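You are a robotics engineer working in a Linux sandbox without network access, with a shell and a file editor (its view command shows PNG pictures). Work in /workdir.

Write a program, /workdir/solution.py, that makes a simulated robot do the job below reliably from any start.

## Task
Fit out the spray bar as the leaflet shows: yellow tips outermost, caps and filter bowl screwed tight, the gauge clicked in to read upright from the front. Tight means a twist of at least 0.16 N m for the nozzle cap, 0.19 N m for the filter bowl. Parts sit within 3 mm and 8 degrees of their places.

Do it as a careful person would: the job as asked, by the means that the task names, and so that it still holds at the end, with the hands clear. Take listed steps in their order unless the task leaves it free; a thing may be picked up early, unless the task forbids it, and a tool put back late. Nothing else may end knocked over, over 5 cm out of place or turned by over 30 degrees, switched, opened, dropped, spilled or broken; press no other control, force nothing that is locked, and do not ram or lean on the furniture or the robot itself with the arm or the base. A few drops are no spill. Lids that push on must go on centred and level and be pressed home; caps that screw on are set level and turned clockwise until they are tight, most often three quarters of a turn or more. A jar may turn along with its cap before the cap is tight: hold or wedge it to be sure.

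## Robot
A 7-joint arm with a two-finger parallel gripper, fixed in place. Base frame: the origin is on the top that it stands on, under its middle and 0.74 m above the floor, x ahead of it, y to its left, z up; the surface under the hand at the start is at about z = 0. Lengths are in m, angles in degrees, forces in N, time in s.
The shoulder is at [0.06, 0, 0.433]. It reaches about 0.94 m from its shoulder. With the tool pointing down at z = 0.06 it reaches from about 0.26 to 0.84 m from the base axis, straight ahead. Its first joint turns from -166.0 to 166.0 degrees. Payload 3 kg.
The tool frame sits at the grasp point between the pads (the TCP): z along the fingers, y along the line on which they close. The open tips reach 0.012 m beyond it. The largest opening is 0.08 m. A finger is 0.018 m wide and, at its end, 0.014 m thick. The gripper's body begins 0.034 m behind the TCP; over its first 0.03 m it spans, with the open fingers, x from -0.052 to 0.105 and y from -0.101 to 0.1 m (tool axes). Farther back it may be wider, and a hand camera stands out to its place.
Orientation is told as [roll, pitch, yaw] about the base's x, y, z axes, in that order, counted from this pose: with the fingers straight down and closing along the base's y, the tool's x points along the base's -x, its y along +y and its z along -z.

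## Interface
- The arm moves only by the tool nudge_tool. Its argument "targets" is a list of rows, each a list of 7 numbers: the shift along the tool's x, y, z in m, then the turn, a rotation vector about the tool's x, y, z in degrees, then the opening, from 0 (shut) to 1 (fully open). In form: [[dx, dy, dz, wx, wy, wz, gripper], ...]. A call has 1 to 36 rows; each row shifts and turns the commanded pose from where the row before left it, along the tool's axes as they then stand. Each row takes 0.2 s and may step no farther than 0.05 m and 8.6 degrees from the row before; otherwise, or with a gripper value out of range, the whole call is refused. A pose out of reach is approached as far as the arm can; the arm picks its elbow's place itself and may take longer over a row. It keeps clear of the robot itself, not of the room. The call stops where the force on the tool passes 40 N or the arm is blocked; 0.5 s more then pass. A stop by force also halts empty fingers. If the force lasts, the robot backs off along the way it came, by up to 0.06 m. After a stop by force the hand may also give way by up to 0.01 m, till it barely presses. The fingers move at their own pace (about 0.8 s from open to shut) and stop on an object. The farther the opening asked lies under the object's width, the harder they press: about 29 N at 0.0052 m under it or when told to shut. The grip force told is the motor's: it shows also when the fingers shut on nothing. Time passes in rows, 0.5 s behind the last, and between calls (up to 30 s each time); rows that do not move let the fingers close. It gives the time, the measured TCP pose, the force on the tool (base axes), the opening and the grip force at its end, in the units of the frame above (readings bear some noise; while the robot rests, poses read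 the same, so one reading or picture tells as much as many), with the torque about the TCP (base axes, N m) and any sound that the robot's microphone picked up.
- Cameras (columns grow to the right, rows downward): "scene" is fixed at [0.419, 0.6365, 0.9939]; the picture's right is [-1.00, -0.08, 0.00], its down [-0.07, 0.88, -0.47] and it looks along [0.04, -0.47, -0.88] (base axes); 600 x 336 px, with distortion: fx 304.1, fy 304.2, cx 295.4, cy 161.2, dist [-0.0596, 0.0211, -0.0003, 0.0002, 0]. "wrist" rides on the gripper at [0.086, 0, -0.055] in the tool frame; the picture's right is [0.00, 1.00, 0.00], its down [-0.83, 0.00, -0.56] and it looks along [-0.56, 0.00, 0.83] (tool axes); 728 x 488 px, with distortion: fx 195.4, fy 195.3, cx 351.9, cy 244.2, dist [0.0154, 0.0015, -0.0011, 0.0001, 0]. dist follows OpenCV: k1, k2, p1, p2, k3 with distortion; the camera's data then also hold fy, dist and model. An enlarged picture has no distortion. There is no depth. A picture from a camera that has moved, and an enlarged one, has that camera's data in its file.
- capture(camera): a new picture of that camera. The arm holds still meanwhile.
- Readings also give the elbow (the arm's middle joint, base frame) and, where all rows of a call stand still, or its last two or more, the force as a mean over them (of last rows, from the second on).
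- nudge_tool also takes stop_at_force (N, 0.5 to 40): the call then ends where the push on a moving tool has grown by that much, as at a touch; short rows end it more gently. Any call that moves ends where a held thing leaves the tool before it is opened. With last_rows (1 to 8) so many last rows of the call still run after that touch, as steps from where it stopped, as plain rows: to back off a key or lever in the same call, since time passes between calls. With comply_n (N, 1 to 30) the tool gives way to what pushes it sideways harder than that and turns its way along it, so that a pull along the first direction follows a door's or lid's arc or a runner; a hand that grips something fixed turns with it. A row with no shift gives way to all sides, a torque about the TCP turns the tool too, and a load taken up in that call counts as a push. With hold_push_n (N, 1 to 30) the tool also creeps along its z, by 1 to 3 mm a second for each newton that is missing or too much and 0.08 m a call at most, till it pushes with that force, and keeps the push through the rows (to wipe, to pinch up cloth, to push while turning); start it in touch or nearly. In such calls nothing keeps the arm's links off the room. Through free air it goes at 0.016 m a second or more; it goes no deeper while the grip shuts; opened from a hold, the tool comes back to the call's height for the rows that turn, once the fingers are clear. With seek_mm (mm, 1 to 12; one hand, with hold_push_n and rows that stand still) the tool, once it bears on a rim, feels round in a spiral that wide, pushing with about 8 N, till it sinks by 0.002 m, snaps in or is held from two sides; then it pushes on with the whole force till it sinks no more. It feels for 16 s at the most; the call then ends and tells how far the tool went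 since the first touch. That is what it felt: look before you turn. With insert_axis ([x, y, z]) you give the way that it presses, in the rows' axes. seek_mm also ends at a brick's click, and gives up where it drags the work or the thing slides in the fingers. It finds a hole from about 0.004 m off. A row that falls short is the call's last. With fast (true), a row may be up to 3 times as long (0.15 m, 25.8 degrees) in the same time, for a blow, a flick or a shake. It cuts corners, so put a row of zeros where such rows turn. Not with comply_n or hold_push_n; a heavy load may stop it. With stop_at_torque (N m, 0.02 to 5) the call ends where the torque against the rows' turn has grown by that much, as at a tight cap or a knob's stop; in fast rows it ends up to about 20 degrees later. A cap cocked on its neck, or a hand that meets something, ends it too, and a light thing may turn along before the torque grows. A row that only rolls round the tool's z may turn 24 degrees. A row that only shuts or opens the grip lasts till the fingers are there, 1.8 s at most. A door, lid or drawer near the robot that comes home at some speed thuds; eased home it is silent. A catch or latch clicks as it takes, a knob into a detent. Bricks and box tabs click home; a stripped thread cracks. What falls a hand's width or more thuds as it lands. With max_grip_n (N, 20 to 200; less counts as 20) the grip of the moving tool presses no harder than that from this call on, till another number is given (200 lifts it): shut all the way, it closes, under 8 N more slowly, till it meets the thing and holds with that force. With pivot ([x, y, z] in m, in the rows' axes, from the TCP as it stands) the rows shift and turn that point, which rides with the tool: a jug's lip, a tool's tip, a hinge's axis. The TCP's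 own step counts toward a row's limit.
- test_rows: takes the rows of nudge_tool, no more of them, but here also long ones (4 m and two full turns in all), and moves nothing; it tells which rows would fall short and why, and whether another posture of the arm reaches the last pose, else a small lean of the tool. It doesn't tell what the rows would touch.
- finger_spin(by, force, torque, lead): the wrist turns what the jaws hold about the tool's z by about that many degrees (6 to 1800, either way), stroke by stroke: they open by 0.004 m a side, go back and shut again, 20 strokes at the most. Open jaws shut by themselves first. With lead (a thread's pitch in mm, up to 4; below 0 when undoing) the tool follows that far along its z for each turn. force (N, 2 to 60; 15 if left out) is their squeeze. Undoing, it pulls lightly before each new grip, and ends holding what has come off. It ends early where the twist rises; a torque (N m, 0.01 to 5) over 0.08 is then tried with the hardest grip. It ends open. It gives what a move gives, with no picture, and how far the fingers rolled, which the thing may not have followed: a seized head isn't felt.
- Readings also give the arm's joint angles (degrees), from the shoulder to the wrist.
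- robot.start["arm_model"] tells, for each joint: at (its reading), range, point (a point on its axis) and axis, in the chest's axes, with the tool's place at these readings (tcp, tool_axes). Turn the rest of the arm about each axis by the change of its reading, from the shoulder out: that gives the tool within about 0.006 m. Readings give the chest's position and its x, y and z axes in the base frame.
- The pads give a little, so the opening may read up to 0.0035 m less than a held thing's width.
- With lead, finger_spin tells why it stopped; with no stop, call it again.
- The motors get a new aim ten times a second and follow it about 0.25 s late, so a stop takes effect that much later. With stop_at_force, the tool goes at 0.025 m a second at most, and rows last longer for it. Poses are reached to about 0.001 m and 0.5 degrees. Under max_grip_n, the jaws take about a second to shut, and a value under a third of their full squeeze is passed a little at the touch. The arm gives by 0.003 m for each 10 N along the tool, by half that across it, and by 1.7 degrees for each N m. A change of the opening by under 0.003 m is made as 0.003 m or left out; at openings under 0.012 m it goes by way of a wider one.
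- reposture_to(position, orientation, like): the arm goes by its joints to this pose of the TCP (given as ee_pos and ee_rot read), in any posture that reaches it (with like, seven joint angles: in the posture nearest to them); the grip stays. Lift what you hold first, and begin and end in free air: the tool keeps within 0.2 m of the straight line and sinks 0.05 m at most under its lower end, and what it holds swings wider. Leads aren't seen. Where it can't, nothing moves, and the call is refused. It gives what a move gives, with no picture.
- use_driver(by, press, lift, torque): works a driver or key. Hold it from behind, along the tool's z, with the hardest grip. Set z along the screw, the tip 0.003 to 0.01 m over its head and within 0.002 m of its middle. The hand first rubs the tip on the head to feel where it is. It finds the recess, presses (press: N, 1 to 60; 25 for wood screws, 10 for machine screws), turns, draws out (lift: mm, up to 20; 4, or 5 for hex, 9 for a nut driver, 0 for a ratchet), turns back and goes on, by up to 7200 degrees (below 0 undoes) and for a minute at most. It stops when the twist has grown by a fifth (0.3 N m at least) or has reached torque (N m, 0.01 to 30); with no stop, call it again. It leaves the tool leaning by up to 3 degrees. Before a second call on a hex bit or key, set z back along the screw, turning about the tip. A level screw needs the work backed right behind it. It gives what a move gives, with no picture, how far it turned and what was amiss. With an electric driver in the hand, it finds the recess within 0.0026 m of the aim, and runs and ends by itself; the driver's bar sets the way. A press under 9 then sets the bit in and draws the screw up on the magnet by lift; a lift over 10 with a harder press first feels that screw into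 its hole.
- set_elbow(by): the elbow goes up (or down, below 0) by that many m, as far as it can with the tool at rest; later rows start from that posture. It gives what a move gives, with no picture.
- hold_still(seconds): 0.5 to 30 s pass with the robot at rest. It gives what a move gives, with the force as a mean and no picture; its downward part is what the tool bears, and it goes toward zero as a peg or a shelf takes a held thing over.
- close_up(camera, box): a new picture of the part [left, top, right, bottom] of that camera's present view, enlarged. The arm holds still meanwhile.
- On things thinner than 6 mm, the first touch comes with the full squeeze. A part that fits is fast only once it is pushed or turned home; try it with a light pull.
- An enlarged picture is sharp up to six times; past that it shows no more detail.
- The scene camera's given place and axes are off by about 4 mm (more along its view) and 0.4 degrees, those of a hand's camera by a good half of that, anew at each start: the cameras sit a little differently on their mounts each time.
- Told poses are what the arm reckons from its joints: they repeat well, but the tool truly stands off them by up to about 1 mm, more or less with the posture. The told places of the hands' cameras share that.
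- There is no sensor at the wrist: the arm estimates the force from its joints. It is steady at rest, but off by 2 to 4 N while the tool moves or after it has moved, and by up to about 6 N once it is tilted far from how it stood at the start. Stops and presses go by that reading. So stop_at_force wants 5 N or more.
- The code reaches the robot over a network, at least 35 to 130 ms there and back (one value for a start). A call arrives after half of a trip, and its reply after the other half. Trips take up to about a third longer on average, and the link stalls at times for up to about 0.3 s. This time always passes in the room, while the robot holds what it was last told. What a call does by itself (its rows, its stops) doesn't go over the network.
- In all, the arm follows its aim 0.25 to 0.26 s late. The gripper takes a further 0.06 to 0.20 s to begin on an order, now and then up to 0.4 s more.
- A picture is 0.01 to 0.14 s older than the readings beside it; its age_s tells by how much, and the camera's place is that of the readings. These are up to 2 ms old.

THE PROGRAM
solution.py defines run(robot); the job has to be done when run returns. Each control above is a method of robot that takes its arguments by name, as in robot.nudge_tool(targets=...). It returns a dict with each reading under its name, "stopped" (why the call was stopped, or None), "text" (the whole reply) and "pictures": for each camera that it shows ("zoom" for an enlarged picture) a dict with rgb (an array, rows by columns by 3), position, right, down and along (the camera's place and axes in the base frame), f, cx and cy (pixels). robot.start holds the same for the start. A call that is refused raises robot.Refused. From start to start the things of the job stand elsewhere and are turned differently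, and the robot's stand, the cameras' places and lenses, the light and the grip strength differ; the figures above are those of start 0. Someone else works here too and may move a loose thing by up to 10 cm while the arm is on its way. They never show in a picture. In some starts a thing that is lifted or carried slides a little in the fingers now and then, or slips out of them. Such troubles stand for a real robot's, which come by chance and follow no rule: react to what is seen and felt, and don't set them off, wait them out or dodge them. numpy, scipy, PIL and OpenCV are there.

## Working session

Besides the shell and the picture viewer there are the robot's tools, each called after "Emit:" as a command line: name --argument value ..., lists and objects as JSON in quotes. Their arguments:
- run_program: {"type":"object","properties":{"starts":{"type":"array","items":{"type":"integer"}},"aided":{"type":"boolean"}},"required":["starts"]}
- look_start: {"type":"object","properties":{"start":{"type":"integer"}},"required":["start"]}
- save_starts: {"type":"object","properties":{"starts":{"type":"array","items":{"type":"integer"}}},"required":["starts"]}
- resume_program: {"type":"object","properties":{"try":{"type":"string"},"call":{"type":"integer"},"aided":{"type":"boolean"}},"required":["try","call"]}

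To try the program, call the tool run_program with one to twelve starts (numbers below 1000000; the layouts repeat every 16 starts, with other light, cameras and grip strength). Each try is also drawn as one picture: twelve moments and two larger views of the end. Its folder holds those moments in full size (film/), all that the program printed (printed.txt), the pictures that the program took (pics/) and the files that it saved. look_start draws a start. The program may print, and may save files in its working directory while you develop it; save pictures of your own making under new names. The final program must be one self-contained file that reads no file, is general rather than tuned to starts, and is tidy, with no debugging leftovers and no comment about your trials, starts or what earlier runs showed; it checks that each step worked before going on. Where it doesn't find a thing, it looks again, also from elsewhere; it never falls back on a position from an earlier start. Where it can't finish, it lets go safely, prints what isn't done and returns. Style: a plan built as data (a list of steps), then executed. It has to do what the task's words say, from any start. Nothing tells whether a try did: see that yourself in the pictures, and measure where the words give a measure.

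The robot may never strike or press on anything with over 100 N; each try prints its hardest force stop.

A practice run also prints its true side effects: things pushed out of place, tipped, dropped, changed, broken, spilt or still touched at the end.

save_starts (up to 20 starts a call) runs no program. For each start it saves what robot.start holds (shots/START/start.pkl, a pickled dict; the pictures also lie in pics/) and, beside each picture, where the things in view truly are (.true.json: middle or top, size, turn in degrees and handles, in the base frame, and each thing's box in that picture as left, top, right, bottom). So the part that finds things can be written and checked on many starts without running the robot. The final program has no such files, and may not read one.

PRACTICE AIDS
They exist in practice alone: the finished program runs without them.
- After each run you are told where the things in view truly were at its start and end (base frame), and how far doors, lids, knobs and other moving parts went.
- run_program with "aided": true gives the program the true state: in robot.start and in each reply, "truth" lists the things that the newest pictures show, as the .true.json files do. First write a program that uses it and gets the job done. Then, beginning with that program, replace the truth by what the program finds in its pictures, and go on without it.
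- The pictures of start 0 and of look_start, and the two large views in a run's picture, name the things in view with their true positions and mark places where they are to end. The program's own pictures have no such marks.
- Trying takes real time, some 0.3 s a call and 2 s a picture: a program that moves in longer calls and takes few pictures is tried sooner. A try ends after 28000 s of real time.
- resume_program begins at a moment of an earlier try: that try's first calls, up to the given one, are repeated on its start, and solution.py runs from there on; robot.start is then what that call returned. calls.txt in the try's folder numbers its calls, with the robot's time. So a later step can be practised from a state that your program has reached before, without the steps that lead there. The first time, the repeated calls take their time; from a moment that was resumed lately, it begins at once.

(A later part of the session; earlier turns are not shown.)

```bash
cd /workdir && cat src/c_bench.py src/d_arm.py
```

```text
# ---------------------------------------------------------------- the parts and the bar

@dataclass(eq=False)
class Kind:
    """A kind of part. Heights are in m from its foot; entry, catch and seat are heights of its foot above the bench."""
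    name: str
    count: int
    shape: Shape            # as seen loose
    colour: str             # the mask that shows it
    mark: float             # the height of what that mask shows
    width: float            # where it is gripped
    grip: float             # the height for the middle of the pads
    lowest: float           # the pads stay above this height
    entry: float            # where it begins to overlap what it goes onto
    catch: float            # below this it has found its way in
    seat: float             # where it belongs
    guide: tuple            # the shape of what it goes onto, and the height of that
    held: Shape = None      # as seen in the hand, if that differs
    fitted: Shape = None    # as seen on the bar, if that differs
    tilts: tuple = (0,)     # how far its axis rises when it lies on its side
    squeeze: float = 0.     # the opening that holds it
    torque: float = 0.      # the twist to screw it on with
    push: float = 7.        # the force to seat it with
    stride: float = 0.      # the opening with which the fingertips press it home
    slack: float = 0.       # how far it may tilt when it is let go on the bench
    play: float = 0.0006    # how far it may seem to shift in the fingers without having slid
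    perch: float = 0.       # the height of its foot on a stand of its own

    def __post_init__(self):
        self.held, self.fitted = self.held or self.shape, self.fitted or self.shape
        self.waist = self.shape.z[np.abs(2 * self.shape.r - self.width) < 0.0006][[0, -1]]

    def resting_poses(self, point, mark, support=0.):
        """The ways a part may rest with its mark over a point: first upright, then upside down and on its side."""
        axes = [UP] if self in REVERSIBLE else [UP, -UP]
        axes += [level(heading) * np.cos(np.radians(tilt)) + UP * np.sin(np.radians(tilt))
                 for tilt in self.tilts for heading in range(0, 360, 15)]
        poses = [Pose(point - axis * mark, axis) for axis in axes]
        return [Pose(pose.foot + UP * (support - self.shape.lowest_point(pose)), pose.axis) for pose in poses]


STRAINER_HEAD = [(10.5, 24, 1), (10.5, 32, 1), (5.2, 32, 1), (5.2, 41, 1), (3.9, 43, 1), (0, 43, 1)]
TIP_OUTLINE = [(0, 0, 0), (10.5, 0, 1), (10.5, 3.1, 1), (9.7, 4, 1), (7.8, 4, 1), (7.8, 17.6, 1), (4.9, 22, 1), (2.5, 22, 1),
               (0, 22, 0)]
SEAL_OUTLINE = [(0, 0, 0), (9.9, 0, 1), (10.5, 0.6, 1), (10.5, 3.4, 1), (9.9, 4, 1)]
ELEMENT_HEAD = [(13, 42, 0), (13, 54.5, 1), (11.6, 56, 1), (0, 56, 1)]
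PORT_BORE, NECK_BORE, COUPLER_BORE = (disc(7.05), 0.0735), (disc(13.6), 0.0590), (disc(5.3), 0.0650)
BARE_STRAINER = Shape('red', [(0, 24, 0), *STRAINER_HEAD])
SEALED_STRAINER = Shape('red', [(0, 24, 0), *STRAINER_HEAD[:2], (10.5, 35.4, 0), (9.9, 36, 0), (5.2, 36, 0), *STRAINER_HEAD[3:]])
COVERED_STRAINER = Shape('red', [(0, 24, 0), *STRAINER_HEAD[:2], (10.5, 40, 0), (0, 40, 0)])
STANDING_ELEMENT = Shape('green', [(0, 20, 0), (13, 20, 0), *ELEMENT_HEAD], 0.08)

STRAINER = Kind('strainer', 4, Shape('red', [(0, 0, 0), (5.5, 0, 1), (6.5, 1.5, 1), (6.5, 6.2, 1), (6.5, 20, 0), (6.5, 24, 1),
                                             *STRAINER_HEAD]),
                'red', mark=0.031, width=0.021, grip=0.0335, lowest=0.025, entry=0.074, catch=0.060, seat=0.050,
                guide=PORT_BORE, fitted=BARE_STRAINER, tilts=(10,))
SEAL = Kind('seal', 4, Shape('dark', [*SEAL_OUTLINE, (0, 4, 1)], 0.25),
            'black', mark=0.003, width=0.021, grip=0.005, lowest=-0.002, entry=0.093, catch=0.089, seat=0.082,
            guide=(BARE_STRAINER, 0.050), tilts=(0,), squeeze=0.0195, slack=60, perch=0.015,
            held=Shape('dark', [(5.7, 0, 0), *SEAL_OUTLINE[1:], (5.7, 4, 1), (5.7, 0, 1)], 0.25),
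            fitted=Band('dark', [*SEAL_OUTLINE, (5.2, 4, 1), (5.2, 9, 0), (3.9, 11, 0), (0, 11, 0)]))
YELLOW_TIP, BLUE_TIP = (
    Kind(f'{colour} tip', 2, Shape(colour, TIP_OUTLINE, flanks=False), colour, mark=0.010, width=0.0156, grip=0.014,
         lowest=0.0054, entry=0.093, catch=0.090, seat=0.086, guide=(SEALED_STRAINER, 0.050), tilts=(-10,), slack=22)
    for colour in ('yellow', 'blue'))
CAP = Kind('cap', 4, Shape('dark', [(0, 0, 0), (16.4, 0, 1), (17.05, 2, 1), (17.05, 24.3, 1), (16.6, 25, 1), (16.6, 27, 1),
                                    (15.8, 28, 1), (0, 28, 1)]),
           'black', mark=0.020, width=0.034, grip=0.017, lowest=0.005, entry=0.108, catch=0.078, seat=0.0655,
           guide=(COVERED_STRAINER, 0.050), torque=0.28, slack=22, play=0.001)
ELEMENT = Kind('filter element', 1, Shape('green', [(0, 0, 0), (11.6, 0, 1), (13, 1.5, 1), (13, 14, 1), *ELEMENT_HEAD], 0.08),
               'green', mark=0.050, width=0.026, grip=0.046, lowest=0.036, entry=0.060, catch=0.052, seat=0.044,
               guide=NECK_BORE, fitted=STANDING_ELEMENT)
BOWL = Kind('filter bowl', 1, Shape('pale', [(0, 0, 0), (23.4, 0, 1), (23.4, 17.2, 1), (21.3, 17.2, 1), (21.2, 55.6, 1),
                                             (17.2, 60, 1), (13.9, 61, 1), (0, 61, 1)], 0.06),
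            'pale', mark=0.025, width=0.0425, grip=0.040, lowest=0.025, entry=0.100, catch=0.064, seat=0.0515,
            guide=(STANDING_ELEMENT, 0.044), tilts=(-3, -56), torque=0.32, slack=10, play=0.0016)
GAUGE = Kind('gauge', 1, Dial('yellow', [(0, 0, 0), (3.8, 0, 1), (4.8, 1, 1), (4.8, 18, 1), (8, 18, 1), (8, 26, 1), (25, 26, 0),
                                         (25, 48, 0), (0, 48, 0)]),
             'pale', mark=0.048, width=0.050, grip=0.039, lowest=0.028, entry=0.066, catch=0.056, seat=0.048,
             guide=COUPLER_BORE, tilts=(0, 38), push=26., stride=0.034, perch=0.007)
KINDS = (STRAINER, SEAL, YELLOW_TIP, BLUE_TIP, CAP, ELEMENT, GAUGE, BOWL)
REVERSIBLE = (SEAL, ELEMENT)

# The bar's frame: from the filter neck along the bar, and away from its label. Sockets: place, radius, top, bore.
SOCKETS = {'neck': (0., 0.018, 0.060, NECK_BORE), 'coupler': (0.337, 0.011, 0.066, COUPLER_BORE),
           **{f'port {k + 1}': (0.0745 + 0.065 * k, 0.015, 0.074, PORT_BORE) for k in range(4)}}
BAR_HEIGHT = 0.044
STEM_MARK, STEM_RADIUS = 0.018, 0.008


def patch(xs, ys, height=0.):
    return lattice(xs, ys, [height])


def rim(length, width):
    """Points round a rectangle on the bench."""
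    return np.vstack([patch(np.linspace(-0.45, 0.45, 12) * length, [-width / 2, width / 2]),
                      patch([-length / 2, length / 2], np.linspace(-0.4, 0.4, 5) * width)])


# What the fixed things look like from above: points of one height each, their mask, and how much they count.
BAR_LOOK = [(patch(np.linspace(-0.015, 0.32, 14), [-0.01, 0.01], 0.045), 'grey', 1.),
            (rim(0.416, 0.072) + (0.164, 0, 0), 'other', 1.),
            (rim(0.448, 0.104) + (0.164, 0, 0), 'bench', 1.),
            (patch([0.33, 0.337, 0.344], [-0.007, 0, 0.007], 0.06), 'yellow', 0.5)]
TRAY_LOOK = [(rim(0.19, 0.093), 'pale', 1.), (rim(0.218, 0.121), 'bench', 1.)]
LEAFLET_LOOK = [(patch(np.linspace(-0.205, 0.205, 24), [0.005, 0.03]), 'other', 1.),
                (patch(np.linspace(-0.2, 0.2, 24), [-0.005, -0.02]), 'bench', 1.),
                (patch([-0.23, -0.215, 0.215, 0.23], [0.005, 0.015]), 'bench', 0.3)]


class Overview:
    """The masks of several views, laid out on level planes."""
    CELL, CORNER, CELLS = 0.004, np.array([-0.6, -1.1]), np.array([450, 550])

    def __init__(self, views, tint):
        self.views, self.masks, self.planes = views, [sort_pixels(view, tint) for view in views], {}
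        self.places = lattice(*map(np.arange, self.CELLS)) * self.CELL + self.CORNER

    def plane(self, colour, height):
        """Bench is what any view shows as bench; another colour has to show in all views."""
        if (colour, height) not in self.planes:
            points = np.c_[self.places, np.full(len(self.places), height)]
            seen, shown = np.zeros((2, len(points)))
            for view, masks in zip(self.views, self.masks):
                pixels = view.project(points)
                free = ~view.cover([box.grown(0.002) for box in view.blockers + ROBOT_BODY[:2]])
                visible = ndimage.map_coordinates(free, pixels.T[::-1], order=0) & (view.camera.inner(points)[:, 2] > 0.05)
                seen += visible
                shown += visible * sample(np.float32(masks[colour]), pixels)
            plane = np.minimum(shown, 1) if colour == 'bench' else shown / np.maximum(seen, 1)
            self.planes[colour, height] = np.float32(plane).reshape(self.CELLS)
        return self.planes[colour, height]

    def scores(self, look, places, heading):
        total = 0.
        for points, colour, weight in look:
            cells = (places[:, None] + (points @ turn(UP * heading).T)[:, :2] - self.CORNER) / self.CELL
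            total += weight * cv2.remap(self.plane(colour, points[0, 2]), np.float32(cells[..., ::-1]), None,
                                        cv2.INTER_LINEAR).mean(1)
        return total / sum(weight for _, _, weight in look)

    def match(self, look, places, headings):
        """The frame on the bench where a look fits best, and how well."""
        for _ in range(2):
            scores = np.array([self.scores(look, places, heading) for heading in headings])
            row, column = np.unravel_index(scores.argmax(), scores.shape)
            place, heading = places[column], headings[row]
            places, headings = place + lattice(*[np.arange(-12, 13, 2) * MM] * 2), heading + np.arange(-3, 3.1, 0.5)
        return Frame.on_bench(*place, heading), scores.max()

    def where(self, colour, height, stride=2):
        """The places that show a colour."""
        shown = self.plane(colour, height)[::stride, ::stride] > 0.6
        return self.places.reshape(*self.CELLS, 2)[::stride, ::stride][shown]

    def bench_top(self):
        """The bench's top as a flat box."""
        green = cv2.morphologyEx(np.uint8(self.plane('bench', 0.) > 0.6), cv2.MORPH_OPEN, np.ones((5, 5)))
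        labels, _ = ndimage.label(cv2.dilate(green, np.ones((7, 7))))
        largest = (labels == np.bincount(labels[labels > 0]).argmax()) & (green > 0)
        middle, size, heading = cv2.minAreaRect(np.float32(self.places[largest.ravel()]))
        return Box(Frame.on_bench(*middle, heading), np.r_[size, 0] / -2 - UP * 0.1, np.r_[size, 0] / 2)


# ---------------------------------------------------------------- what stands where

@dataclass(eq=False)
class Thing:
    kind: Kind
    pose: Pose
    socket: str = None
    floor: float = 0.

    @property
    def solid(self):
        return Cylinder(self.pose, self.kind.shape.radius, self.kind.shape.height)

    @property
    def shape(self):
        return self.kind.fitted if self.socket else self.kind.shape

    def settle(self):
        """Raises a pose that was measured as sunk into the floor."""
        self.pose = Pose(self.pose.foot + UP * max(self.floor - self.kind.shape.lowest_point(self.pose), 0), self.pose.axis)


class Bench:
    """The fixed things, the loose parts and the parts on the bar."""

    def __init__(self, views):
        self.tint = bench_tint(views)
        overview = Overview(views, self.tint)
        self.top = overview.bench_top()
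        places = overview.where('grey', 0.045)
        places = places[self.holds(places)]
        if not len(places):
            raise Trouble('the spray bar was not found')
        self.bar, bar_score = overview.match(BAR_LOOK, places, np.arange(0, 360, 3))
        heading = bearing(self.bar.axes[:, 0])
        around = self.bar.outer(patch(np.arange(-0.45, 0.65, 0.008), np.arange(-0.3, 0.3, 0.008)))[:, :2]
        tray, tray_score = overview.match(TRAY_LOOK, around, heading + np.arange(-90, 90, 6))
        behind = self.bar.outer(patch(np.arange(-0.3, 0.6, 0.008), np.arange(0.06, 0.33, 0.008)))[:, :2]
        leaflet, leaflet_score = overview.match(LEAFLET_LOOK, behind, heading + np.arange(-30, 31, 3))
        if min(bar_score, tray_score, leaflet_score) < 0.7:
            raise Trouble('the spray bar, the tray or the leaflet was not found')
        self.tray = Box(tray, (-0.102, -0.053, 0), (0.102, 0.053, 0.005))
        self.leaflet = [Box(leaflet @ Frame(np.zeros(3), turn([-30, 0, 0])), (-0.215, -0.003, 0), (0.215, 0.008, 0.31)),
                        Box(leaflet, (-0.215, 0, 0), (0.215, 0.196, 0.003))]
        self.loose, self.fitted, self.doubted, self.perches, self.handled = [], [], [], [], set()

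    def holds(self, places, margin=0.):
        """Which places lie on the bench's top."""
        return (np.abs(self.top.frame.inner(np.c_[places, 0 * places[:, 0]]))[:, :2] < self.top.high[:2] - margin).all(1)

    def socket(self, name, height=0.):
        return Pose(self.bar.outer([SOCKETS[name][0], 0, height]), UP)

    def slabs(self):
        """The fixed things with a flat top: the bar, its foot plate, the tray and the foot of the gauge's stand."""
        return [Box(self.bar, (-0.025, -0.022, 0), (0.357, 0.021, BAR_HEIGHT)),
                Box(self.bar, (-0.051, -0.043, 0), (0.379, 0.043, 0.004)), self.tray,
                *(Box(BASE.shifted(place), (-0.032, -0.032, 0), (0.032, 0.032, 0.005)) for kind, place in self.perches if kind is GAUGE)]

    def fittings(self):
        """The sockets on top of the bar, the hose barb at its end and the two dark feet under it."""
        level_ones = [((-0.052, 0, 0.022), 0, 0.011, 0.027), ((0.037, -0.025, 0.008), 90, 0.014, 0.05), ((0.307, -0.025, 0.008), 90, 0.014, 0.05)]
        return [*(Cylinder(self.socket(name), radius, top) for name, (_, radius, top, _) in SOCKETS.items()),
                *(Cylinder(Pose(np.array(end), level(heading)).outer(self.bar), *size) for end, heading, *size in level_ones)]

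    def posts(self):
        """What rises from the stands: the gauge's holder, the pegs of the seals and the cups across from them."""
        posts = []
        for kind, place in self.perches:
            across = self.tray.frame.axes[:, 1] * np.sign(self.tray.frame.inner(place)[1])
            posts += [Cylinder(Pose(place - across * offset, UP), radius, height) for offset, radius, height in
                      ([(0, 0.011, 0.028)] if kind is GAUGE else [(0, 0.0075, 0.015), (0, 0.0045, 0.025), (0.052, 0.012, 0.02)])]
        return posts

    def walls(self):
        """Walls are taken to stand at every edge of the bench but the robot's."""
        robot = self.top.frame.inner(np.zeros(3))
        sides = sorted(np.vstack([np.eye(3)[:2], -np.eye(3)[:2]]), key=lambda side: np.abs(side) @ self.top.high - side @ robot)
        return [Box(self.top.frame.shifted(self.top.frame.axes @ side * (np.abs(side) @ self.top.high + 2)), [-2] * 3, [2] * 3)
                for side in sides[1:]]

    def obstacles(self, but=None, floor=0.):
        """Everything that stands on or round the bench, but what shares the axis of a given pose.
< truncated lines 251-299 >
...f upright[-1][1] > 0.85:
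                    return upright[-1]
        for pose, _ in sorted(others, key=lambda found: -found[1])[:3]:
            pose, quality = shape.fit(pose, view, (0.004, 0.004, 0.001), (3, 3, 10) if pose.is_lying else (0, 0, 0))
            upright.append((pose, quality - 0.08))
        return max(upright, key=lambda fitted: fitted[1])

    def at_hand(self, kind):
        return [thing for thing in self.loose if thing.kind is kind]

    def missing(self, kind):
        return kind.count - sum(thing.kind is kind for thing in self.loose + self.fitted)

    def notice(self, view, zoom, but=None):
        """Brings the list of loose parts up to date with a whole picture; zoom gives enlarged views of it.
        Only parts of a kind that has been handled can have come to lie on the bar."""
        masks = sort_pixels(view, self.tint)
        screens = view.cover([box.grown(0.003) for box in (*view.blockers, *ROBOT_BODY[:2], *self.leaflet)])
        body, plate, *stands = (slab.grown(0.002) for slab in self.slabs())
        flanks = view.cover([body]) & ~view.cover([body], BAR_HEIGHT)
        for kind in KINDS:
            neutral = kind.colour in ('black', 'pale')
            fittings, bar = (view.cover(solids, -0.005 if neutral else kind.mark) for solids in (self.fittings(), [body] + [plate] * neutral))
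            hidden = screens | fittings | view.cover([stand.grown(0.006) for stand in {GAUGE: stands[:1], BOWL: stands}.get(kind, [])])
            mask = ndimage.binary_fill_holes(masks[kind.colour]) & ~hidden
            doubtful = [thing for thing in self.at_hand(kind) if thing is not but and self.looks_amiss(thing, view, hidden | bar)]
            self.loose = [thing for thing in self.loose if thing not in doubtful]
            passed_over = flanks & neutral if kind in self.handled and kind.colour != 'pale' else bar
            self.find_new(kind, view, zoom, mask & ~passed_over, kind.mark, min(kind.shape.radius, 0.015))
            for thing in doubtful:
                spot = view.cover([thing.solid])
                if self.missing(kind) and self.is_vacant(thing.pose.at(kind.mark)) and (spot & mask).sum() > 0.1 * spot.sum():
                    self.loose.append(thing)
        self.find_new(GAUGE, view, zoom, masks['yellow'] & ~screens & ~view.cover(self.fittings()), STEM_MARK, STEM_RADIUS)

    def looks_amiss(self, thing, view, hidden):
        """Whether a part's place is in plain view, but the part doesn't show there."""
        shape, spot = thing.shape, view.cover([thing.solid])
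        others = view.cover([other.solid for other in self.loose + self.fitted if other is not thing])
        if not view.shows(thing.solid.skin(1)).all() or (spot & (hidden | others)).sum() > 0.2 * spot.sum() \
                or np.linalg.norm(thing.pose.foot - view.camera.origin) > 0.4:
            return False
        return shape.likeness(shape.search(thing.pose, view, 0.006)[0], view) < 0.55

    def is_vacant(self, point):
        return all(np.linalg.norm(point - thing.pose.at(thing.kind.mark)) > 0.014 for thing in self.loose)

    def find_new(self, kind, view, zoom, mask, mark, size):
        """Looks closely at the blobs of about that size which no known part accounts for."""
        for _ in range(12):
            if not self.missing(kind):
                return
            known = [Cylinder(Pose(thing.pose.at(-0.004), thing.pose.axis), thing.kind.shape.radius + 0.004, thing.kind.shape.height + 0.008)
                     for thing in self.loose + self.fitted + self.doubted
                     if thing.kind.colour == kind.colour or kind.colour in ('black', 'pale')]
            mask = mask & ~view.cover(known)
            depth = ndimage.gaussian_filter(ndimage.distance_transform_edt(mask), 1)
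            peaks = np.argwhere((depth == ndimage.maximum_filter(depth, 7)) & (depth > 0.9))[:, ::-1]
            points = np.array([view.point_at(peak, mark) for peak in peaks]).reshape(-1, 3)
            sizes = (depth[peaks[:, 1], peaks[:, 0]] + 0.7) / np.array([view.pixels_per_metre(point) for point in points])
            likely = np.flatnonzero(self.holds(points[:, :2], 0.008) & (sizes > 0.45 * size) & (sizes < 2.2 * kind.shape.radius))
            if not len(likely):
                return
            index = likely[sizes[likely].argmax()]
            close = zoom(points[index], 0.06 + 1.5 * kind.shape.height)
            close.blockers += self.screens(close.camera.origin, points[index], kind.shape.height)
            pose, quality = self.identify(kind, close, close.project(points[index]), mark)
            thing = Thing(kind, pose, floor=self.floor(np.r_[pose.at(kind.shape.height / 2)[:2], kind.shape.lowest_point(pose) + 0.008]))
            if quality > (0.66 if kind.colour == 'black' else 0.55) and self.is_vacant(pose.at(kind.mark)) \
                    and close.shows(thing.solid.skin(0.01) + UP * 0.003).mean() > 0.5 \
                    and self.holds(pose.at(kind.shape.height / 2)[None, :2], 0.008)[0]:
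                self.loose.append(thing)
                if self.is_perched(kind, pose.foot) and all(np.linalg.norm((place - pose.foot)[:2]) > 0.02 for _, place in self.perches):
                    self.perches.append((kind, pose.foot * (1, 1, 0)))
            spot = view.cover([Cylinder(Pose(points[index] - UP * size, UP), 1.3 * size, 2 * size)])
            mask = mask & ~spot

# ---------------------------------------------------------------- the arm

class Kinematics:
    """The arm's model, for many postures at once."""

    def __init__(self, start):
        model = start['arm_model']
        chest = Frame(np.array(start['chest position']), np.array(start['chest axes']).T)
        self.rest = np.array(model['at'])
        self.low, self.high = np.array(model['range']).T
        self.points, self.hinges = chest.outer(model['point']), unit(np.array(model['axis']) @ chest.axes.T)
        self.tool = chest @ Frame(np.array(model['tcp']), Rotation.from_matrix(np.array(model['tool_axes']).T).as_matrix())
        self.shoulder = self.points[1]

    def forward(self, postures):
        """TCP, tool axes, and a point and the axis of each joint."""
        rotation, shift = np.tile(np.eye(3), (len(postures), 1, 1)), np.zeros((len(postures), 3))
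        points, hinges = [], []
        for point, hinge, angle in zip(self.points, self.hinges, (postures - self.rest).T):
            points.append(rotation @ point + shift)
            hinges.append(rotation @ hinge)
            rotation = rotation @ turn(angle[:, None] * hinge)
            shift = points[-1] - rotation @ point
        return rotation @ self.tool.origin + shift, rotation @ self.tool.axes, np.stack(points, 1), np.stack(hinges, 1)

    def frames(self, postures):
        return list(map(Frame, *self.forward(postures)[:2]))

    def inverse(self, origins, axes, postures, margin=3.):
        """Postures near the given ones that reach the poses, and which of them do."""
        for _ in range(30):
            tcp, now, points, hinges = self.forward(postures)
            twist = Rotation.from_matrix(axes @ now.transpose(0, 2, 1)).as_rotvec()
            error = np.hstack([origins - tcp, 0.3 * twist])
            slopes = np.concatenate([np.cross(hinges, tcp[:, None] - points), 0.3 * hinges], 2)
            for _ in range(2):
                normal = slopes.transpose(0, 2, 1) @ slopes + 2e-4 * np.eye(6)
                step = np.degrees(slopes @ np.linalg.solve(normal, error[..., None]))[..., 0]
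                stuck = ((postures <= self.low + margin) & (step < 0)) | ((postures >= self.high - margin) & (step > 0))
                slopes = slopes * ~stuck[..., None]
            step *= np.minimum(1, 20 / (np.abs(step).max(1, keepdims=True) + 1e-9))
            postures = np.clip(postures + step, self.low + margin, self.high - margin)
        return postures, np.linalg.norm(error, axis=1) < 3e-4

    def seeds(self, origins, axes):
        """First guesses for each pose: the plain posture, and the wrist swung to either side."""
        azimuth = bearing(origins - self.shoulder)
        heading = bearing(axes[:, :, 1]) - 90
        guesses = []
        for swing in ((0, 0, 0, 0), (-28, 9, -95, 77), (28, -9, 95, -77), (25, -39, -55, 45), (-25, 39, 55, -45)):
            roll = (azimuth - heading + swing[3] + 225) % 360 - 225
            guesses.append(np.stack([azimuth + swing[0], 30 + 0 * roll, swing[1] + 0 * roll, 135 + 0 * roll,
                                     swing[2] + 0 * roll, 15 + 0 * roll, roll], 1))
        return np.clip(np.stack(guesses, 1), self.low, self.high)

    def link_clearance(self, postures, obstacles):
        """How far the links from the elbow to the flange stay from the obstacles."""
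        tcp, axes, points, hinges = self.forward(postures)
        elbow, wrist, pointing = points[:, 3], points[:, 4], axes[:, :, 2]
        balls = [(elbow + (wrist - elbow) * share, radius)
                 for share, radius in ((0, 0.09), (0.25, 0.08), (0.5, 0.08), (0.75, 0.085), (1, 0.075))]
        balls += [(wrist + hinges[:, 5] * 0.085, 0.063), (wrist + hinges[:, 5] * 0.075 - unit(wrist - elbow) * 0.09, 0.05)]
        balls += [(tcp - pointing * back, radius) for back, radius in ((0.13, 0.047), (0.17, 0.05), (0.21, 0.055), (0.25, 0.05))]
        centres = np.stack([centre for centre, _ in balls], 1)
        return (clearance(centres, obstacles) - [radius for _, radius in balls]).min(1)


class Arm:
    """Moves the tool and takes pictures. The rows of a move add up on the commanded pose, which aim follows."""

    def __init__(self, robot):
        self.robot, self.model = robot, Kinematics(robot.start)
        self.heard, self.lost_hold = '', False
        self.read(robot.start)
        self.aim, self.opening = self.tool, min(self.gap, 0.08)
        self.lens = robot.start['pictures']['wrist']
        self.told_mount = self.mount = self.tool.inverse() @ self.told_camera(self.lens)

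    def read(self, reply):
        self.reply = reply
        axes = Rotation.from_euler('xyz', reply['ee_rot'], degrees=True).as_matrix() @ TOOL_DOWN
        self.tool = Frame(np.array(reply['ee_pos']), axes)
        self.posture, self.gap = np.array(reply['joint angles']), reply['finger_gap']
        self.heard += str(reply.get('heard') or '')
        self.lost_hold |= 'left the tool' in str(reply['stopped'])
        return reply['stopped']

    def call(self, control, **arguments):
        """Runs a control that leaves the tool wherever it ends."""
        stopped = self.read(getattr(self.robot, control)(**arguments))
        self.aim = self.tool
        return stopped

    def move(self, goal, step=0.03, opening=None, rest=0, **options):
        """Moves the tool along a straight line. Gives the reason if it was stopped."""
        if opening is not None:
            self.opening = opening
        shift = goal.origin - self.aim.origin
        twist = Rotation.from_matrix(self.aim.axes.T @ goal.axes).as_rotvec(degrees=True)
        count = int(max(1, np.ceil(np.linalg.norm(shift) / step), np.ceil(np.linalg.norm(twist) / 6)))
        grip = float(np.clip(self.opening / 0.08, 0, 1))
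        rows = [[*(shift / count @ self.aim.axes @ turn(twist * k / count)).tolist(), *(twist / count).tolist(), grip]
                for k in range(count)] + [[0.] * 6 + [grip]] * rest
        for first in range(0, len(rows), 36):
            stopped = self.read(self.robot.nudge_tool(targets=rows[first:first + 36], **options))
            if stopped:
                self.aim = self.tool
                return stopped
        strayed = np.linalg.norm(self.tool.origin - goal.origin) > 1.3 * MM
        self.aim = self.tool if strayed else goal
        return None

    def reach(self, goal, step=0.03):
        """A move through free air that has to arrive."""
        for _ in range(3):
            stopped = self.move(goal, step)
            if stopped and 'left the tool' not in stopped:
                raise Trouble(f'the arm was stopped ({stopped})')
            if self.aim is goal:
                return
        if np.linalg.norm(self.tool.origin - goal.origin) > 3 * MM:
            raise Trouble('the arm fell short')

    def set_opening(self, opening, **options):
        self.move(self.aim, opening=opening, **options)

    def swing(self, goal, posture, splits=3):
        """Goes to a pose by the joints; in halves, if the whole is refused. Tells whether the arm got there."""
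        angles = Rotation.from_matrix(goal.axes @ TOOL_DOWN).as_euler('xyz', degrees=True)
        try:
            stopped = self.call('reposture_to', position=goal.origin.tolist(), orientation=angles.tolist(),
                                like=posture.tolist())
        except self.robot.Refused:
            halfway = (self.posture + posture) / 2
            return splits > 0 and self.swing(self.model.frames(halfway[None])[0], halfway, splits - 1) \
                and self.swing(goal, posture, splits - 1)
        if stopped or np.linalg.norm(self.tool.origin - goal.origin) > 5 * MM:
            raise Trouble(f'the arm did not arrive ({stopped})')
        self.aim = goal
        return True

    @staticmethod
    def told_camera(picture):
        axes = np.stack([picture['right'], picture['down'], picture['along']], 1)
        return Frame(np.array(picture['position']), Rotation.from_matrix(axes).as_matrix())

    def picture(self, point=None, width=None):
        """The wrist camera's whole picture, or one enlarged to show that width around a point."""
        self.read(self.robot.hold_still(seconds=0.5))
        if point is None:
            return self.robot.capture(camera='wrist')['pictures']['wrist']
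        whole = View(self.lens, self.tool @ self.mount)
        zoom = np.clip(whole.size[1] / (width * whole.pixels_per_metre(point)), 1.2, 6)
        half = whole.size / zoom / 2
        middle = np.clip(whole.project(point), half, whole.size - half)
        box = [int(edge) for edge in (*(middle - half), *(middle + half))]
        return self.robot.close_up(camera='wrist', box=box)['pictures']['zoom']

    def blockers(self, tool):
        return [Box(tool @ box.frame, box.low, box.high) for box in finger_boxes(self.gap) + HAND_BODY[:1]]

    def look(self, point=None, width=None):
        picture = self.picture(point, width)
        tool = self.told_camera(picture) @ self.told_mount.inverse()
        view = View(picture, tool @ self.mount, self.blockers(tool))
        view.tool = tool
        return view

    def calibrate(self, pictures, views):
        """Finds the camera's true place from pictures of the open fingers, and corrects the views taken so far."""
        mount, quality = fit_mount(pictures, self.told_mount)
        if quality < 0.5:
            raise Trouble('the fingers were not seen clearly')
        self.mount = mount
        for view in views:
            view.camera = view.tool @ mount
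```

```bash
cd /workdir && cat src/e_plan.py
```

```text
# ---------------------------------------------------------------- planning

HEADINGS, LEANS = np.arange(0, 360, 10), np.arange(-90, 71, 10)
TRAVEL_LAYER = Box(BASE, (-2, -2, -1), (2, 2, 0.048))


def hand_points(gap, pitch):
    """Points on the hand's body and on its fingers, in the tool frame."""
    return (np.vstack([box.skin(pitch) for box in HAND_BODY]),
            np.vstack([box.skin(pitch / 2) for box in finger_boxes(gap)]))


def room(origins, axes, points, obstacles, floor=0.):
    """For each pose of the tool: how far the points that ride with it stay from the obstacles, if over the floor."""
    nearest, span = np.full(len(origins), 0.05), np.linalg.norm(points, axis=1).max()
    placed = points @ axes.transpose(0, 2, 1) + origins[:, None]
    for obstacle in obstacles:
        near = (obstacle.distance(origins) < span + nearest) & (nearest > floor)
        if near.any():
            nearest[near] = np.minimum(nearest[near], obstacle.distance(placed[near]).min(1))
    return nearest


def pad_reach(direction):
    """How far a pad reaches from its middle along a direction of the tool frame."""
    return np.abs(direction[..., ::2]) @ PAD_HALF[::2]


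def grasp_frame(kind, pose, axes, floor=0.):
    """The tool's frame for holding a part with given tool axes, with the pads clear of the floor.
    A flat part on the floor is taken near the lowest corner of the pads."""
    upside_down = pose.axis[2] < -0.9
    middle = pose.at(kind.waist[0] + 0.004 if upside_down else max(kind.grip, kind.lowest + pad_reach(pose.axis @ axes)))
    corner = axes[:, ::2] @ (-np.sign(axes[2, ::2].round(1)) * PAD_HALF[::2])
    middle[2] = max(middle[2], floor + 0.0012 - corner[2])
    if pose.at(kind.waist.mean())[2] < floor + 0.005:
        middle[:2] -= 0.7 * corner[:2]
    return Frame(middle - axes @ PAD_MIDDLE, axes)


def bite(thing, origins, axes):
    """For each pose of the tool: how far inside both pads the part's waist comes to lie."""
    kind, pose = thing.kind, thing.pose
    aside = unit(axes[:, :, 1] - (axes[:, :, 1] @ pose.axis)[:, None] * pose.axis) * kind.width / 2
    line = pose.at(np.linspace(*kind.waist, 12)[:, None])
    depths = [PAD_HALF - np.abs((line + (side * aside - origins)[:, None]) @ axes - PAD_MIDDLE) for side in (-1, 1)]
    return np.min(depths, -1).max(-1).min(0)


def opening_for(kind, askew=False):
    return 2 * kind.shape.radius + 0.011 + 0.006 * askew


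def between_pads(held):
    """The pose, in the tool frame, into which the closing fingers bring a part."""
    return Pose(held.foot * (1, 0, 1), unit(held.axis * (1, 0, 1)))


def upright_lean(held):
    """The tool's lean at which a held part stands upright."""
    return np.degrees(np.arctan2(-held.axis[0], -held.axis[2]))


def upright_axes(held, heading):
    """Tool axes near a heading with which a held part stands upright."""
    axes = tool_axes(heading, upright_lean(held))
    return turn(np.degrees(np.cross(axes @ held.axis, UP))) @ axes


def shortest_path(postures, is_free):
    """The indices that lead from the first posture to the second on free straight lines, or None."""
    steps = np.abs(postures[:, None] - postures) * (1, 1.5, 1, 1.5, 0.5, 0.5, 0.2)
    lengths, checked = np.linalg.norm(steps, axis=2) + 15, set()
    for _ in range(400):
        total, before = dijkstra(lengths, indices=1, return_predecessors=True)
        if np.isinf(total[0]):
            break
        path = [0]
        while path[-1] != 1:
            path.append(before[path[-1]])
        for a, b in set(zip(path, path[1:])) - checked:
            line = np.linspace(postures[a], postures[b], int(np.abs(postures[a] - postures[b]).max() / 2) + 3)
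            if not (is_free(line[::6]).all() and is_free(line).all()):
                lengths[a, b] = lengths[b, a] = np.inf
                break
            checked.add((a, b))
        else:
            return path
    return None


@dataclass
class Way:
    """How the hand gets to a goal: it hovers in a posture, goes straight to a point over the goal, then down."""
    goal: Frame
    lift: np.ndarray
    hover: np.ndarray
    posture: np.ndarray
    cost: float
    index: int
    askew: bool = False

    @property
    def heading(self):
        return bearing(self.goal.axes[:, 1]) - 90


class Planner:
    def __init__(self, arm, bench):
        self.arm, self.bench, self.model = arm, bench, arm.model
        self.chance = np.random.default_rng(0)

    def clearances(self, origins, axes, lifts, hovers, gap, obstacles, load=None):
        """The least room that the hand, and its load above the goal, have along each way."""
        body, fingers = hand_points(gap, 0.014)
        least = np.full(len(origins), 0.05)
        for shift, loaded in ((0 * lifts, False), (lifts, False), *((lifts + (hovers - lifts) * k / 4, True) for k in range(1, 5))):
            free = least > 0
            if free.any():
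                at, turned = (origins + shift)[free], axes[free]
                riders = np.vstack([fingers, load]) if loaded and load is not None else fingers
                least[free] = np.minimum(least[free], np.minimum(room(at, turned, body, [self.bench.top] + obstacles),
                                                                 room(at, turned, riders, obstacles)))
        return least

    def posture_costs(self, postures):
        margin = np.minimum(postures - self.model.low, self.model.high - postures)
        stretched = np.maximum(62 - postures[:, 3], 0)
        return (np.maximum(14 - margin, 0) ** 2).sum(1) / 100 + (stretched / 14) ** 2 + np.abs(postures[:, [2, 4]]).sum(1) / 200

    def solve(self, origins, axes, postures, obstacles):
        """Postures near the given ones for poses of the tool, and their costs: infinite where they won't do."""
        postures, reached = self.model.inverse(origins, axes, postures)
        links = self.model.link_clearance(postures, [self.bench.top] + obstacles)
        costs = self.posture_costs(postures) + np.maximum(1 - links / 0.03, 0)
        return postures, np.where(reached & (links > 0.003) & (postures[:, 3] > 28), costs, np.inf)

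    def postures(self, origins, axes, obstacles, floor=0.):
        """The postures for those poses of the tool that leave room for the hand: the pose's index, posture and cost."""
        indices = np.flatnonzero(room(origins, axes, hand_points(0, 0.06)[0], [self.bench.top] + obstacles, floor) > floor)
        if not len(indices):
            return indices, np.zeros((0, 7)), np.zeros(0)
        seeds = self.model.seeds(origins[indices], axes[indices])
        indices = np.repeat(indices, seeds.shape[1])
        postures, costs = self.solve(origins[indices], axes[indices], seeds.reshape(-1, 7), obstacles)
        return tuple(array[np.isfinite(costs)] for array in (indices, postures, costs))

    def ways(self, goals, lift, rise, gap, obstacles, load=None, peek=0.):
        """The free ways to the goals, best first. The hand hovers by rise over a goal and by peek beyond it,
        or back along the fingers, and comes down the last stretch by lift."""
        origins, axes = np.array([goal.origin for goal in goals]), np.array([goal.axes for goal in goals])
        indices, postures, costs = self.postures(origins, axes, obstacles)
        options = []
        for index in np.unique(indices):
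            _, across, along = axes[index].T
            if abs(across[2]) < 0.1:
                options.append((index, UP * rise + np.cross(across, UP) * peek))
            if 0.4 < -along[2] < 0.99 and not peek:
                options.append((index, UP * lift + along * (rise - lift) / along[2]))
        if not options:
            return []
        chosen, hovers = map(np.array, zip(*options))
        spare = self.clearances(origins[chosen], axes[chosen], UP * lift + 0 * hovers, hovers, gap, obstacles, load)
        option, row = np.nonzero((chosen[:, None] == indices) & (spare[:, None] > 0.0015))
        if not len(row):
            return []
        indices, hovers, spare = chosen[option], hovers[option], spare[option]
        postures, hover_costs = self.solve(origins[indices] + hovers, axes[indices], postures[row], obstacles)
        aside = np.abs((bearing(axes[indices, :, 1]) - bearing(origins[indices] - self.model.shoulder) + 90) % 360 - 180)
        costs = np.maximum(costs[row], hover_costs) + 3 * np.maximum(1 - spare / 0.012, 0) ** 2 + aside / 500 + np.hypot(*hovers[:, :2].T)
        found = {}
        for k in np.argsort(costs)[:np.isfinite(costs).sum()]:
            found.setdefault(indices[k], Way(goals[indices[k]], UP * lift, hovers[k], postures[k], costs[k], indices[k]))
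        return list(found.values())

    def approaches(self, thing, goals, obstacles, askew=False):
        """The ways to the goals, from where the fingers hover well over a loose part."""
        rise = max(0.084, thing.solid.skin(1)[:, 2].max() + 0.035) - np.median([goal.origin[2] for goal in goals])
        rise = max(rise, 0.072 - min(thing.pose.foot[2], 0.015))
        lift = {GAUGE: 0.024, SEAL: 0.01}.get(thing.kind, 0. if askew else 0.004)
        return self.ways(goals, lift, rise, opening_for(thing.kind, askew), obstacles)

    def grasps(self, thing):
        """The ways to take hold of a loose part with the pads square to it."""
        kind, pose = thing.kind, thing.pose
        if pose.is_lying:
            turns = lattice(bearing(pose.axis) + np.array([0, 180]), np.arange(-60, 41, 4))
        else:
            turns = lattice(HEADINGS, np.arange(-60, 41, 10))
        goals = [grasp_frame(kind, pose, tool_axes(*angles), thing.floor) for angles in turns]
        rims = kind.shape.rims(pose)
        goals = [goal for goal in goals if clearance(goal.inner(rims), HAND_BODY).min() > 0.003]
        return self.approaches(thing, goals, self.bench.obstacles(pose, thing.floor))

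    def pinches(self, thing):
        """The ways to get a part out of a tight corner, with the hand askew to it. Heading, lean, roll and
        the part's place on the pads are varied round those that leave the most room and hold it best."""
        thing.settle()
        kind, pose, ways = thing.kind, thing.pose, []
        obstacles = self.bench.obstacles(pose)
        trials = lattice(np.arange(0, 360, 8), np.arange(-66, 41, 6), np.arange(-32, 33, 8), [0], [0], [0])
        for spread in (1, 0.8, 0.6, 0.45, 0.3, 0.2, 0.15, 0):
            axes = turn(trials[:, :1] * UP) @ turn(trials[:, 1:2] * (0, -1, 0)) @ TOOL_DOWN @ turn(trials[:, 2:3] * (1, 0, 0))
            origins = pose.at(kind.waist.mean()) - axes @ PAD_MIDDLE + trials[:, 3:]
            skews, bites = np.abs(axes[:, :, 1] @ pose.axis), bite(thing, origins, axes)
            rows = np.flatnonzero((skews < 0.6) & (bites > 0.003))
            indices, _, costs = self.postures(origins[rows], axes[rows], obstacles, -0.02)
            strain = np.full(len(trials), np.inf)
            np.minimum.at(strain, rows[indices], costs)
            rows = np.flatnonzero(np.isfinite(strain))
            if not len(rows):
                return []
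            points = np.vstack(hand_points(opening_for(kind, True), 0.005 + 0.012 * spread))
            spare = np.minimum(room(origins[rows], axes[rows], points, [self.bench.top, thing.solid, *obstacles], -0.02), 0.008)
            aside = np.abs(((pose.at(kind.waist.mean()) - origins[rows]) * axes[rows, :, 1]).sum(1))
            flaws = (0.004 * skews[rows] + 0.2 * aside - np.minimum(2 * spare, 0.005 + 0.2 * spare)
                     - 0.8 * np.minimum(bites[rows], 0.007)) / MM + 0.3 * strain[rows]
            best = np.argsort(flaws)[:40]
            rows, flaws, spare = rows[best], flaws[best], spare[best]
            if spread < 0.5:
                ways += [replace(way, askew=True, cost=way.cost + flaws[way.index]) for way in
                         self.approaches(thing, list(map(Frame, origins[rows], axes[rows])), obstacles, True) if spare[way.index] > 0.001]
            changes = self.chance.normal(0, spread, (25, len(rows), 6)) * (4, 4, 4, 0.003, 0.003, 0.003)
            trials = np.vstack([trials[rows], *(trials[rows] + changes)])
        return ways

    def placings(self, kind, socket, goals, load=None, peek=0.):
        """The ways to bring a part to its socket with the tool at one of the goals."""
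        way_in = kind.entry - kind.seat
        return self.ways(goals, way_in + 0.004, way_in + 0.016, opening_for(kind),
                         self.bench.obstacles(self.bench.socket(socket)), load, peek)

    def free_spots(self, kind, near):
        """Places on the bench where a part can stand and be taken from straight above, the handiest first."""
        spots = patch(np.arange(-0.3, 0.8, 0.02), np.arange(-0.7, 0.7, 0.02))
        reach = np.linalg.norm((spots - self.model.shoulder)[:, :2], axis=1)
        spots = spots[self.bench.holds(spots[:, :2], 0.08) & (reach > 0.31) & (reach < 0.66)]
        obstacles = self.bench.obstacles()
        low = clearance(spots + UP * 0.01, obstacles) - kind.shape.radius
        high = clearance(spots + UP * 0.09, [*self.bench.leaflet, *self.bench.walls(), *ROBOT_BODY])
        costs = np.linalg.norm(spots - near, axis=1) + 8 * np.maximum(0.08 - low, 0) + 4 * np.maximum(0.16 - high, 0)
        chosen = []
        for spot in spots[np.argsort(costs)][np.sort(costs) < 1.2]:
            if len(chosen) < 8 and all(np.linalg.norm(spot - other) > 0.06 for other in chosen):
                chosen.append(spot)
        return chosen

    def route(self, posture, load, refused):
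        """Postures that lead from the arm's to the given one on free straight lines of the joints.
        They keep off the beginnings of the refused stretches."""
        points = np.vstack([*hand_points(self.arm.gap, 0.03), *([] if load is None else [load])])
        obstacles = self.bench.obstacles()

        def spare(postures):
            tcp, axes, _, _ = self.model.forward(postures)
            return tcp, np.minimum(room(tcp, axes, points, obstacles + [TRAVEL_LAYER]),
                                   self.model.link_clearance(postures, obstacles + [self.bench.top]))

        ends = np.array([self.arm.posture, posture])
        end_points, end_room = spare(ends)

        def is_free(postures):
            tcp, free = spare(postures)
            needed = (end_room - 0.003 + 0.15 * np.linalg.norm(tcp[:, None] - end_points, axis=2)).min(1)
            for start, end in refused:
                barrier = start + unit(end - start) * min(10, np.linalg.norm(end - start) / 2)
                free[np.linalg.norm(postures - barrier, axis=1) < 0.9 * np.linalg.norm(barrier - start)] = -1
            return free > np.minimum(needed, 0.02)

        for scatter in (0, 25, 70):
            nodes = self.waypoints(ends, scatter)
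            nodes = np.vstack([ends, nodes[is_free(nodes)]])
            path = shortest_path(nodes, is_free)
            if path:
                return nodes[path[1:]]
        raise Trouble('the arm has no free route')

    def waypoints(self, ends, scatter):
        """Postures above two given ones and between them, and a number that are scattered round each."""
        tcp, axes, _, _ = self.model.forward(ends)
        raised = [self.model.inverse(tcp + UP * rise, axes, ends) for rise in (0.025, 0.06, 0.12, 0.2)]
        high = self.model.seeds(tcp, axes)[:, 0] * (1, 0, 0, 0, 0, 0, 1) + (0, -12, 0, 132, 0, 56, 0)
        blends = [np.linspace(*(ends + (high - ends) * share), 4) for share in (0.06, 0.12, 0.2, 0.35, 0.6, 1)]
        blends += [ends + (high - ends) * (0, share, 0, share, 0, 0, 0) for share in (0.5, 1)]
        blends += list(ends + (high - ends) * self.chance.random((scatter, 2, 7)) + self.chance.normal(0, 15, (scatter, 2, 7)))
        nodes = np.vstack([postures[reached] for postures, reached in raised] + blends)
        return np.clip(nodes, self.model.low + 3, self.model.high - 3)
```

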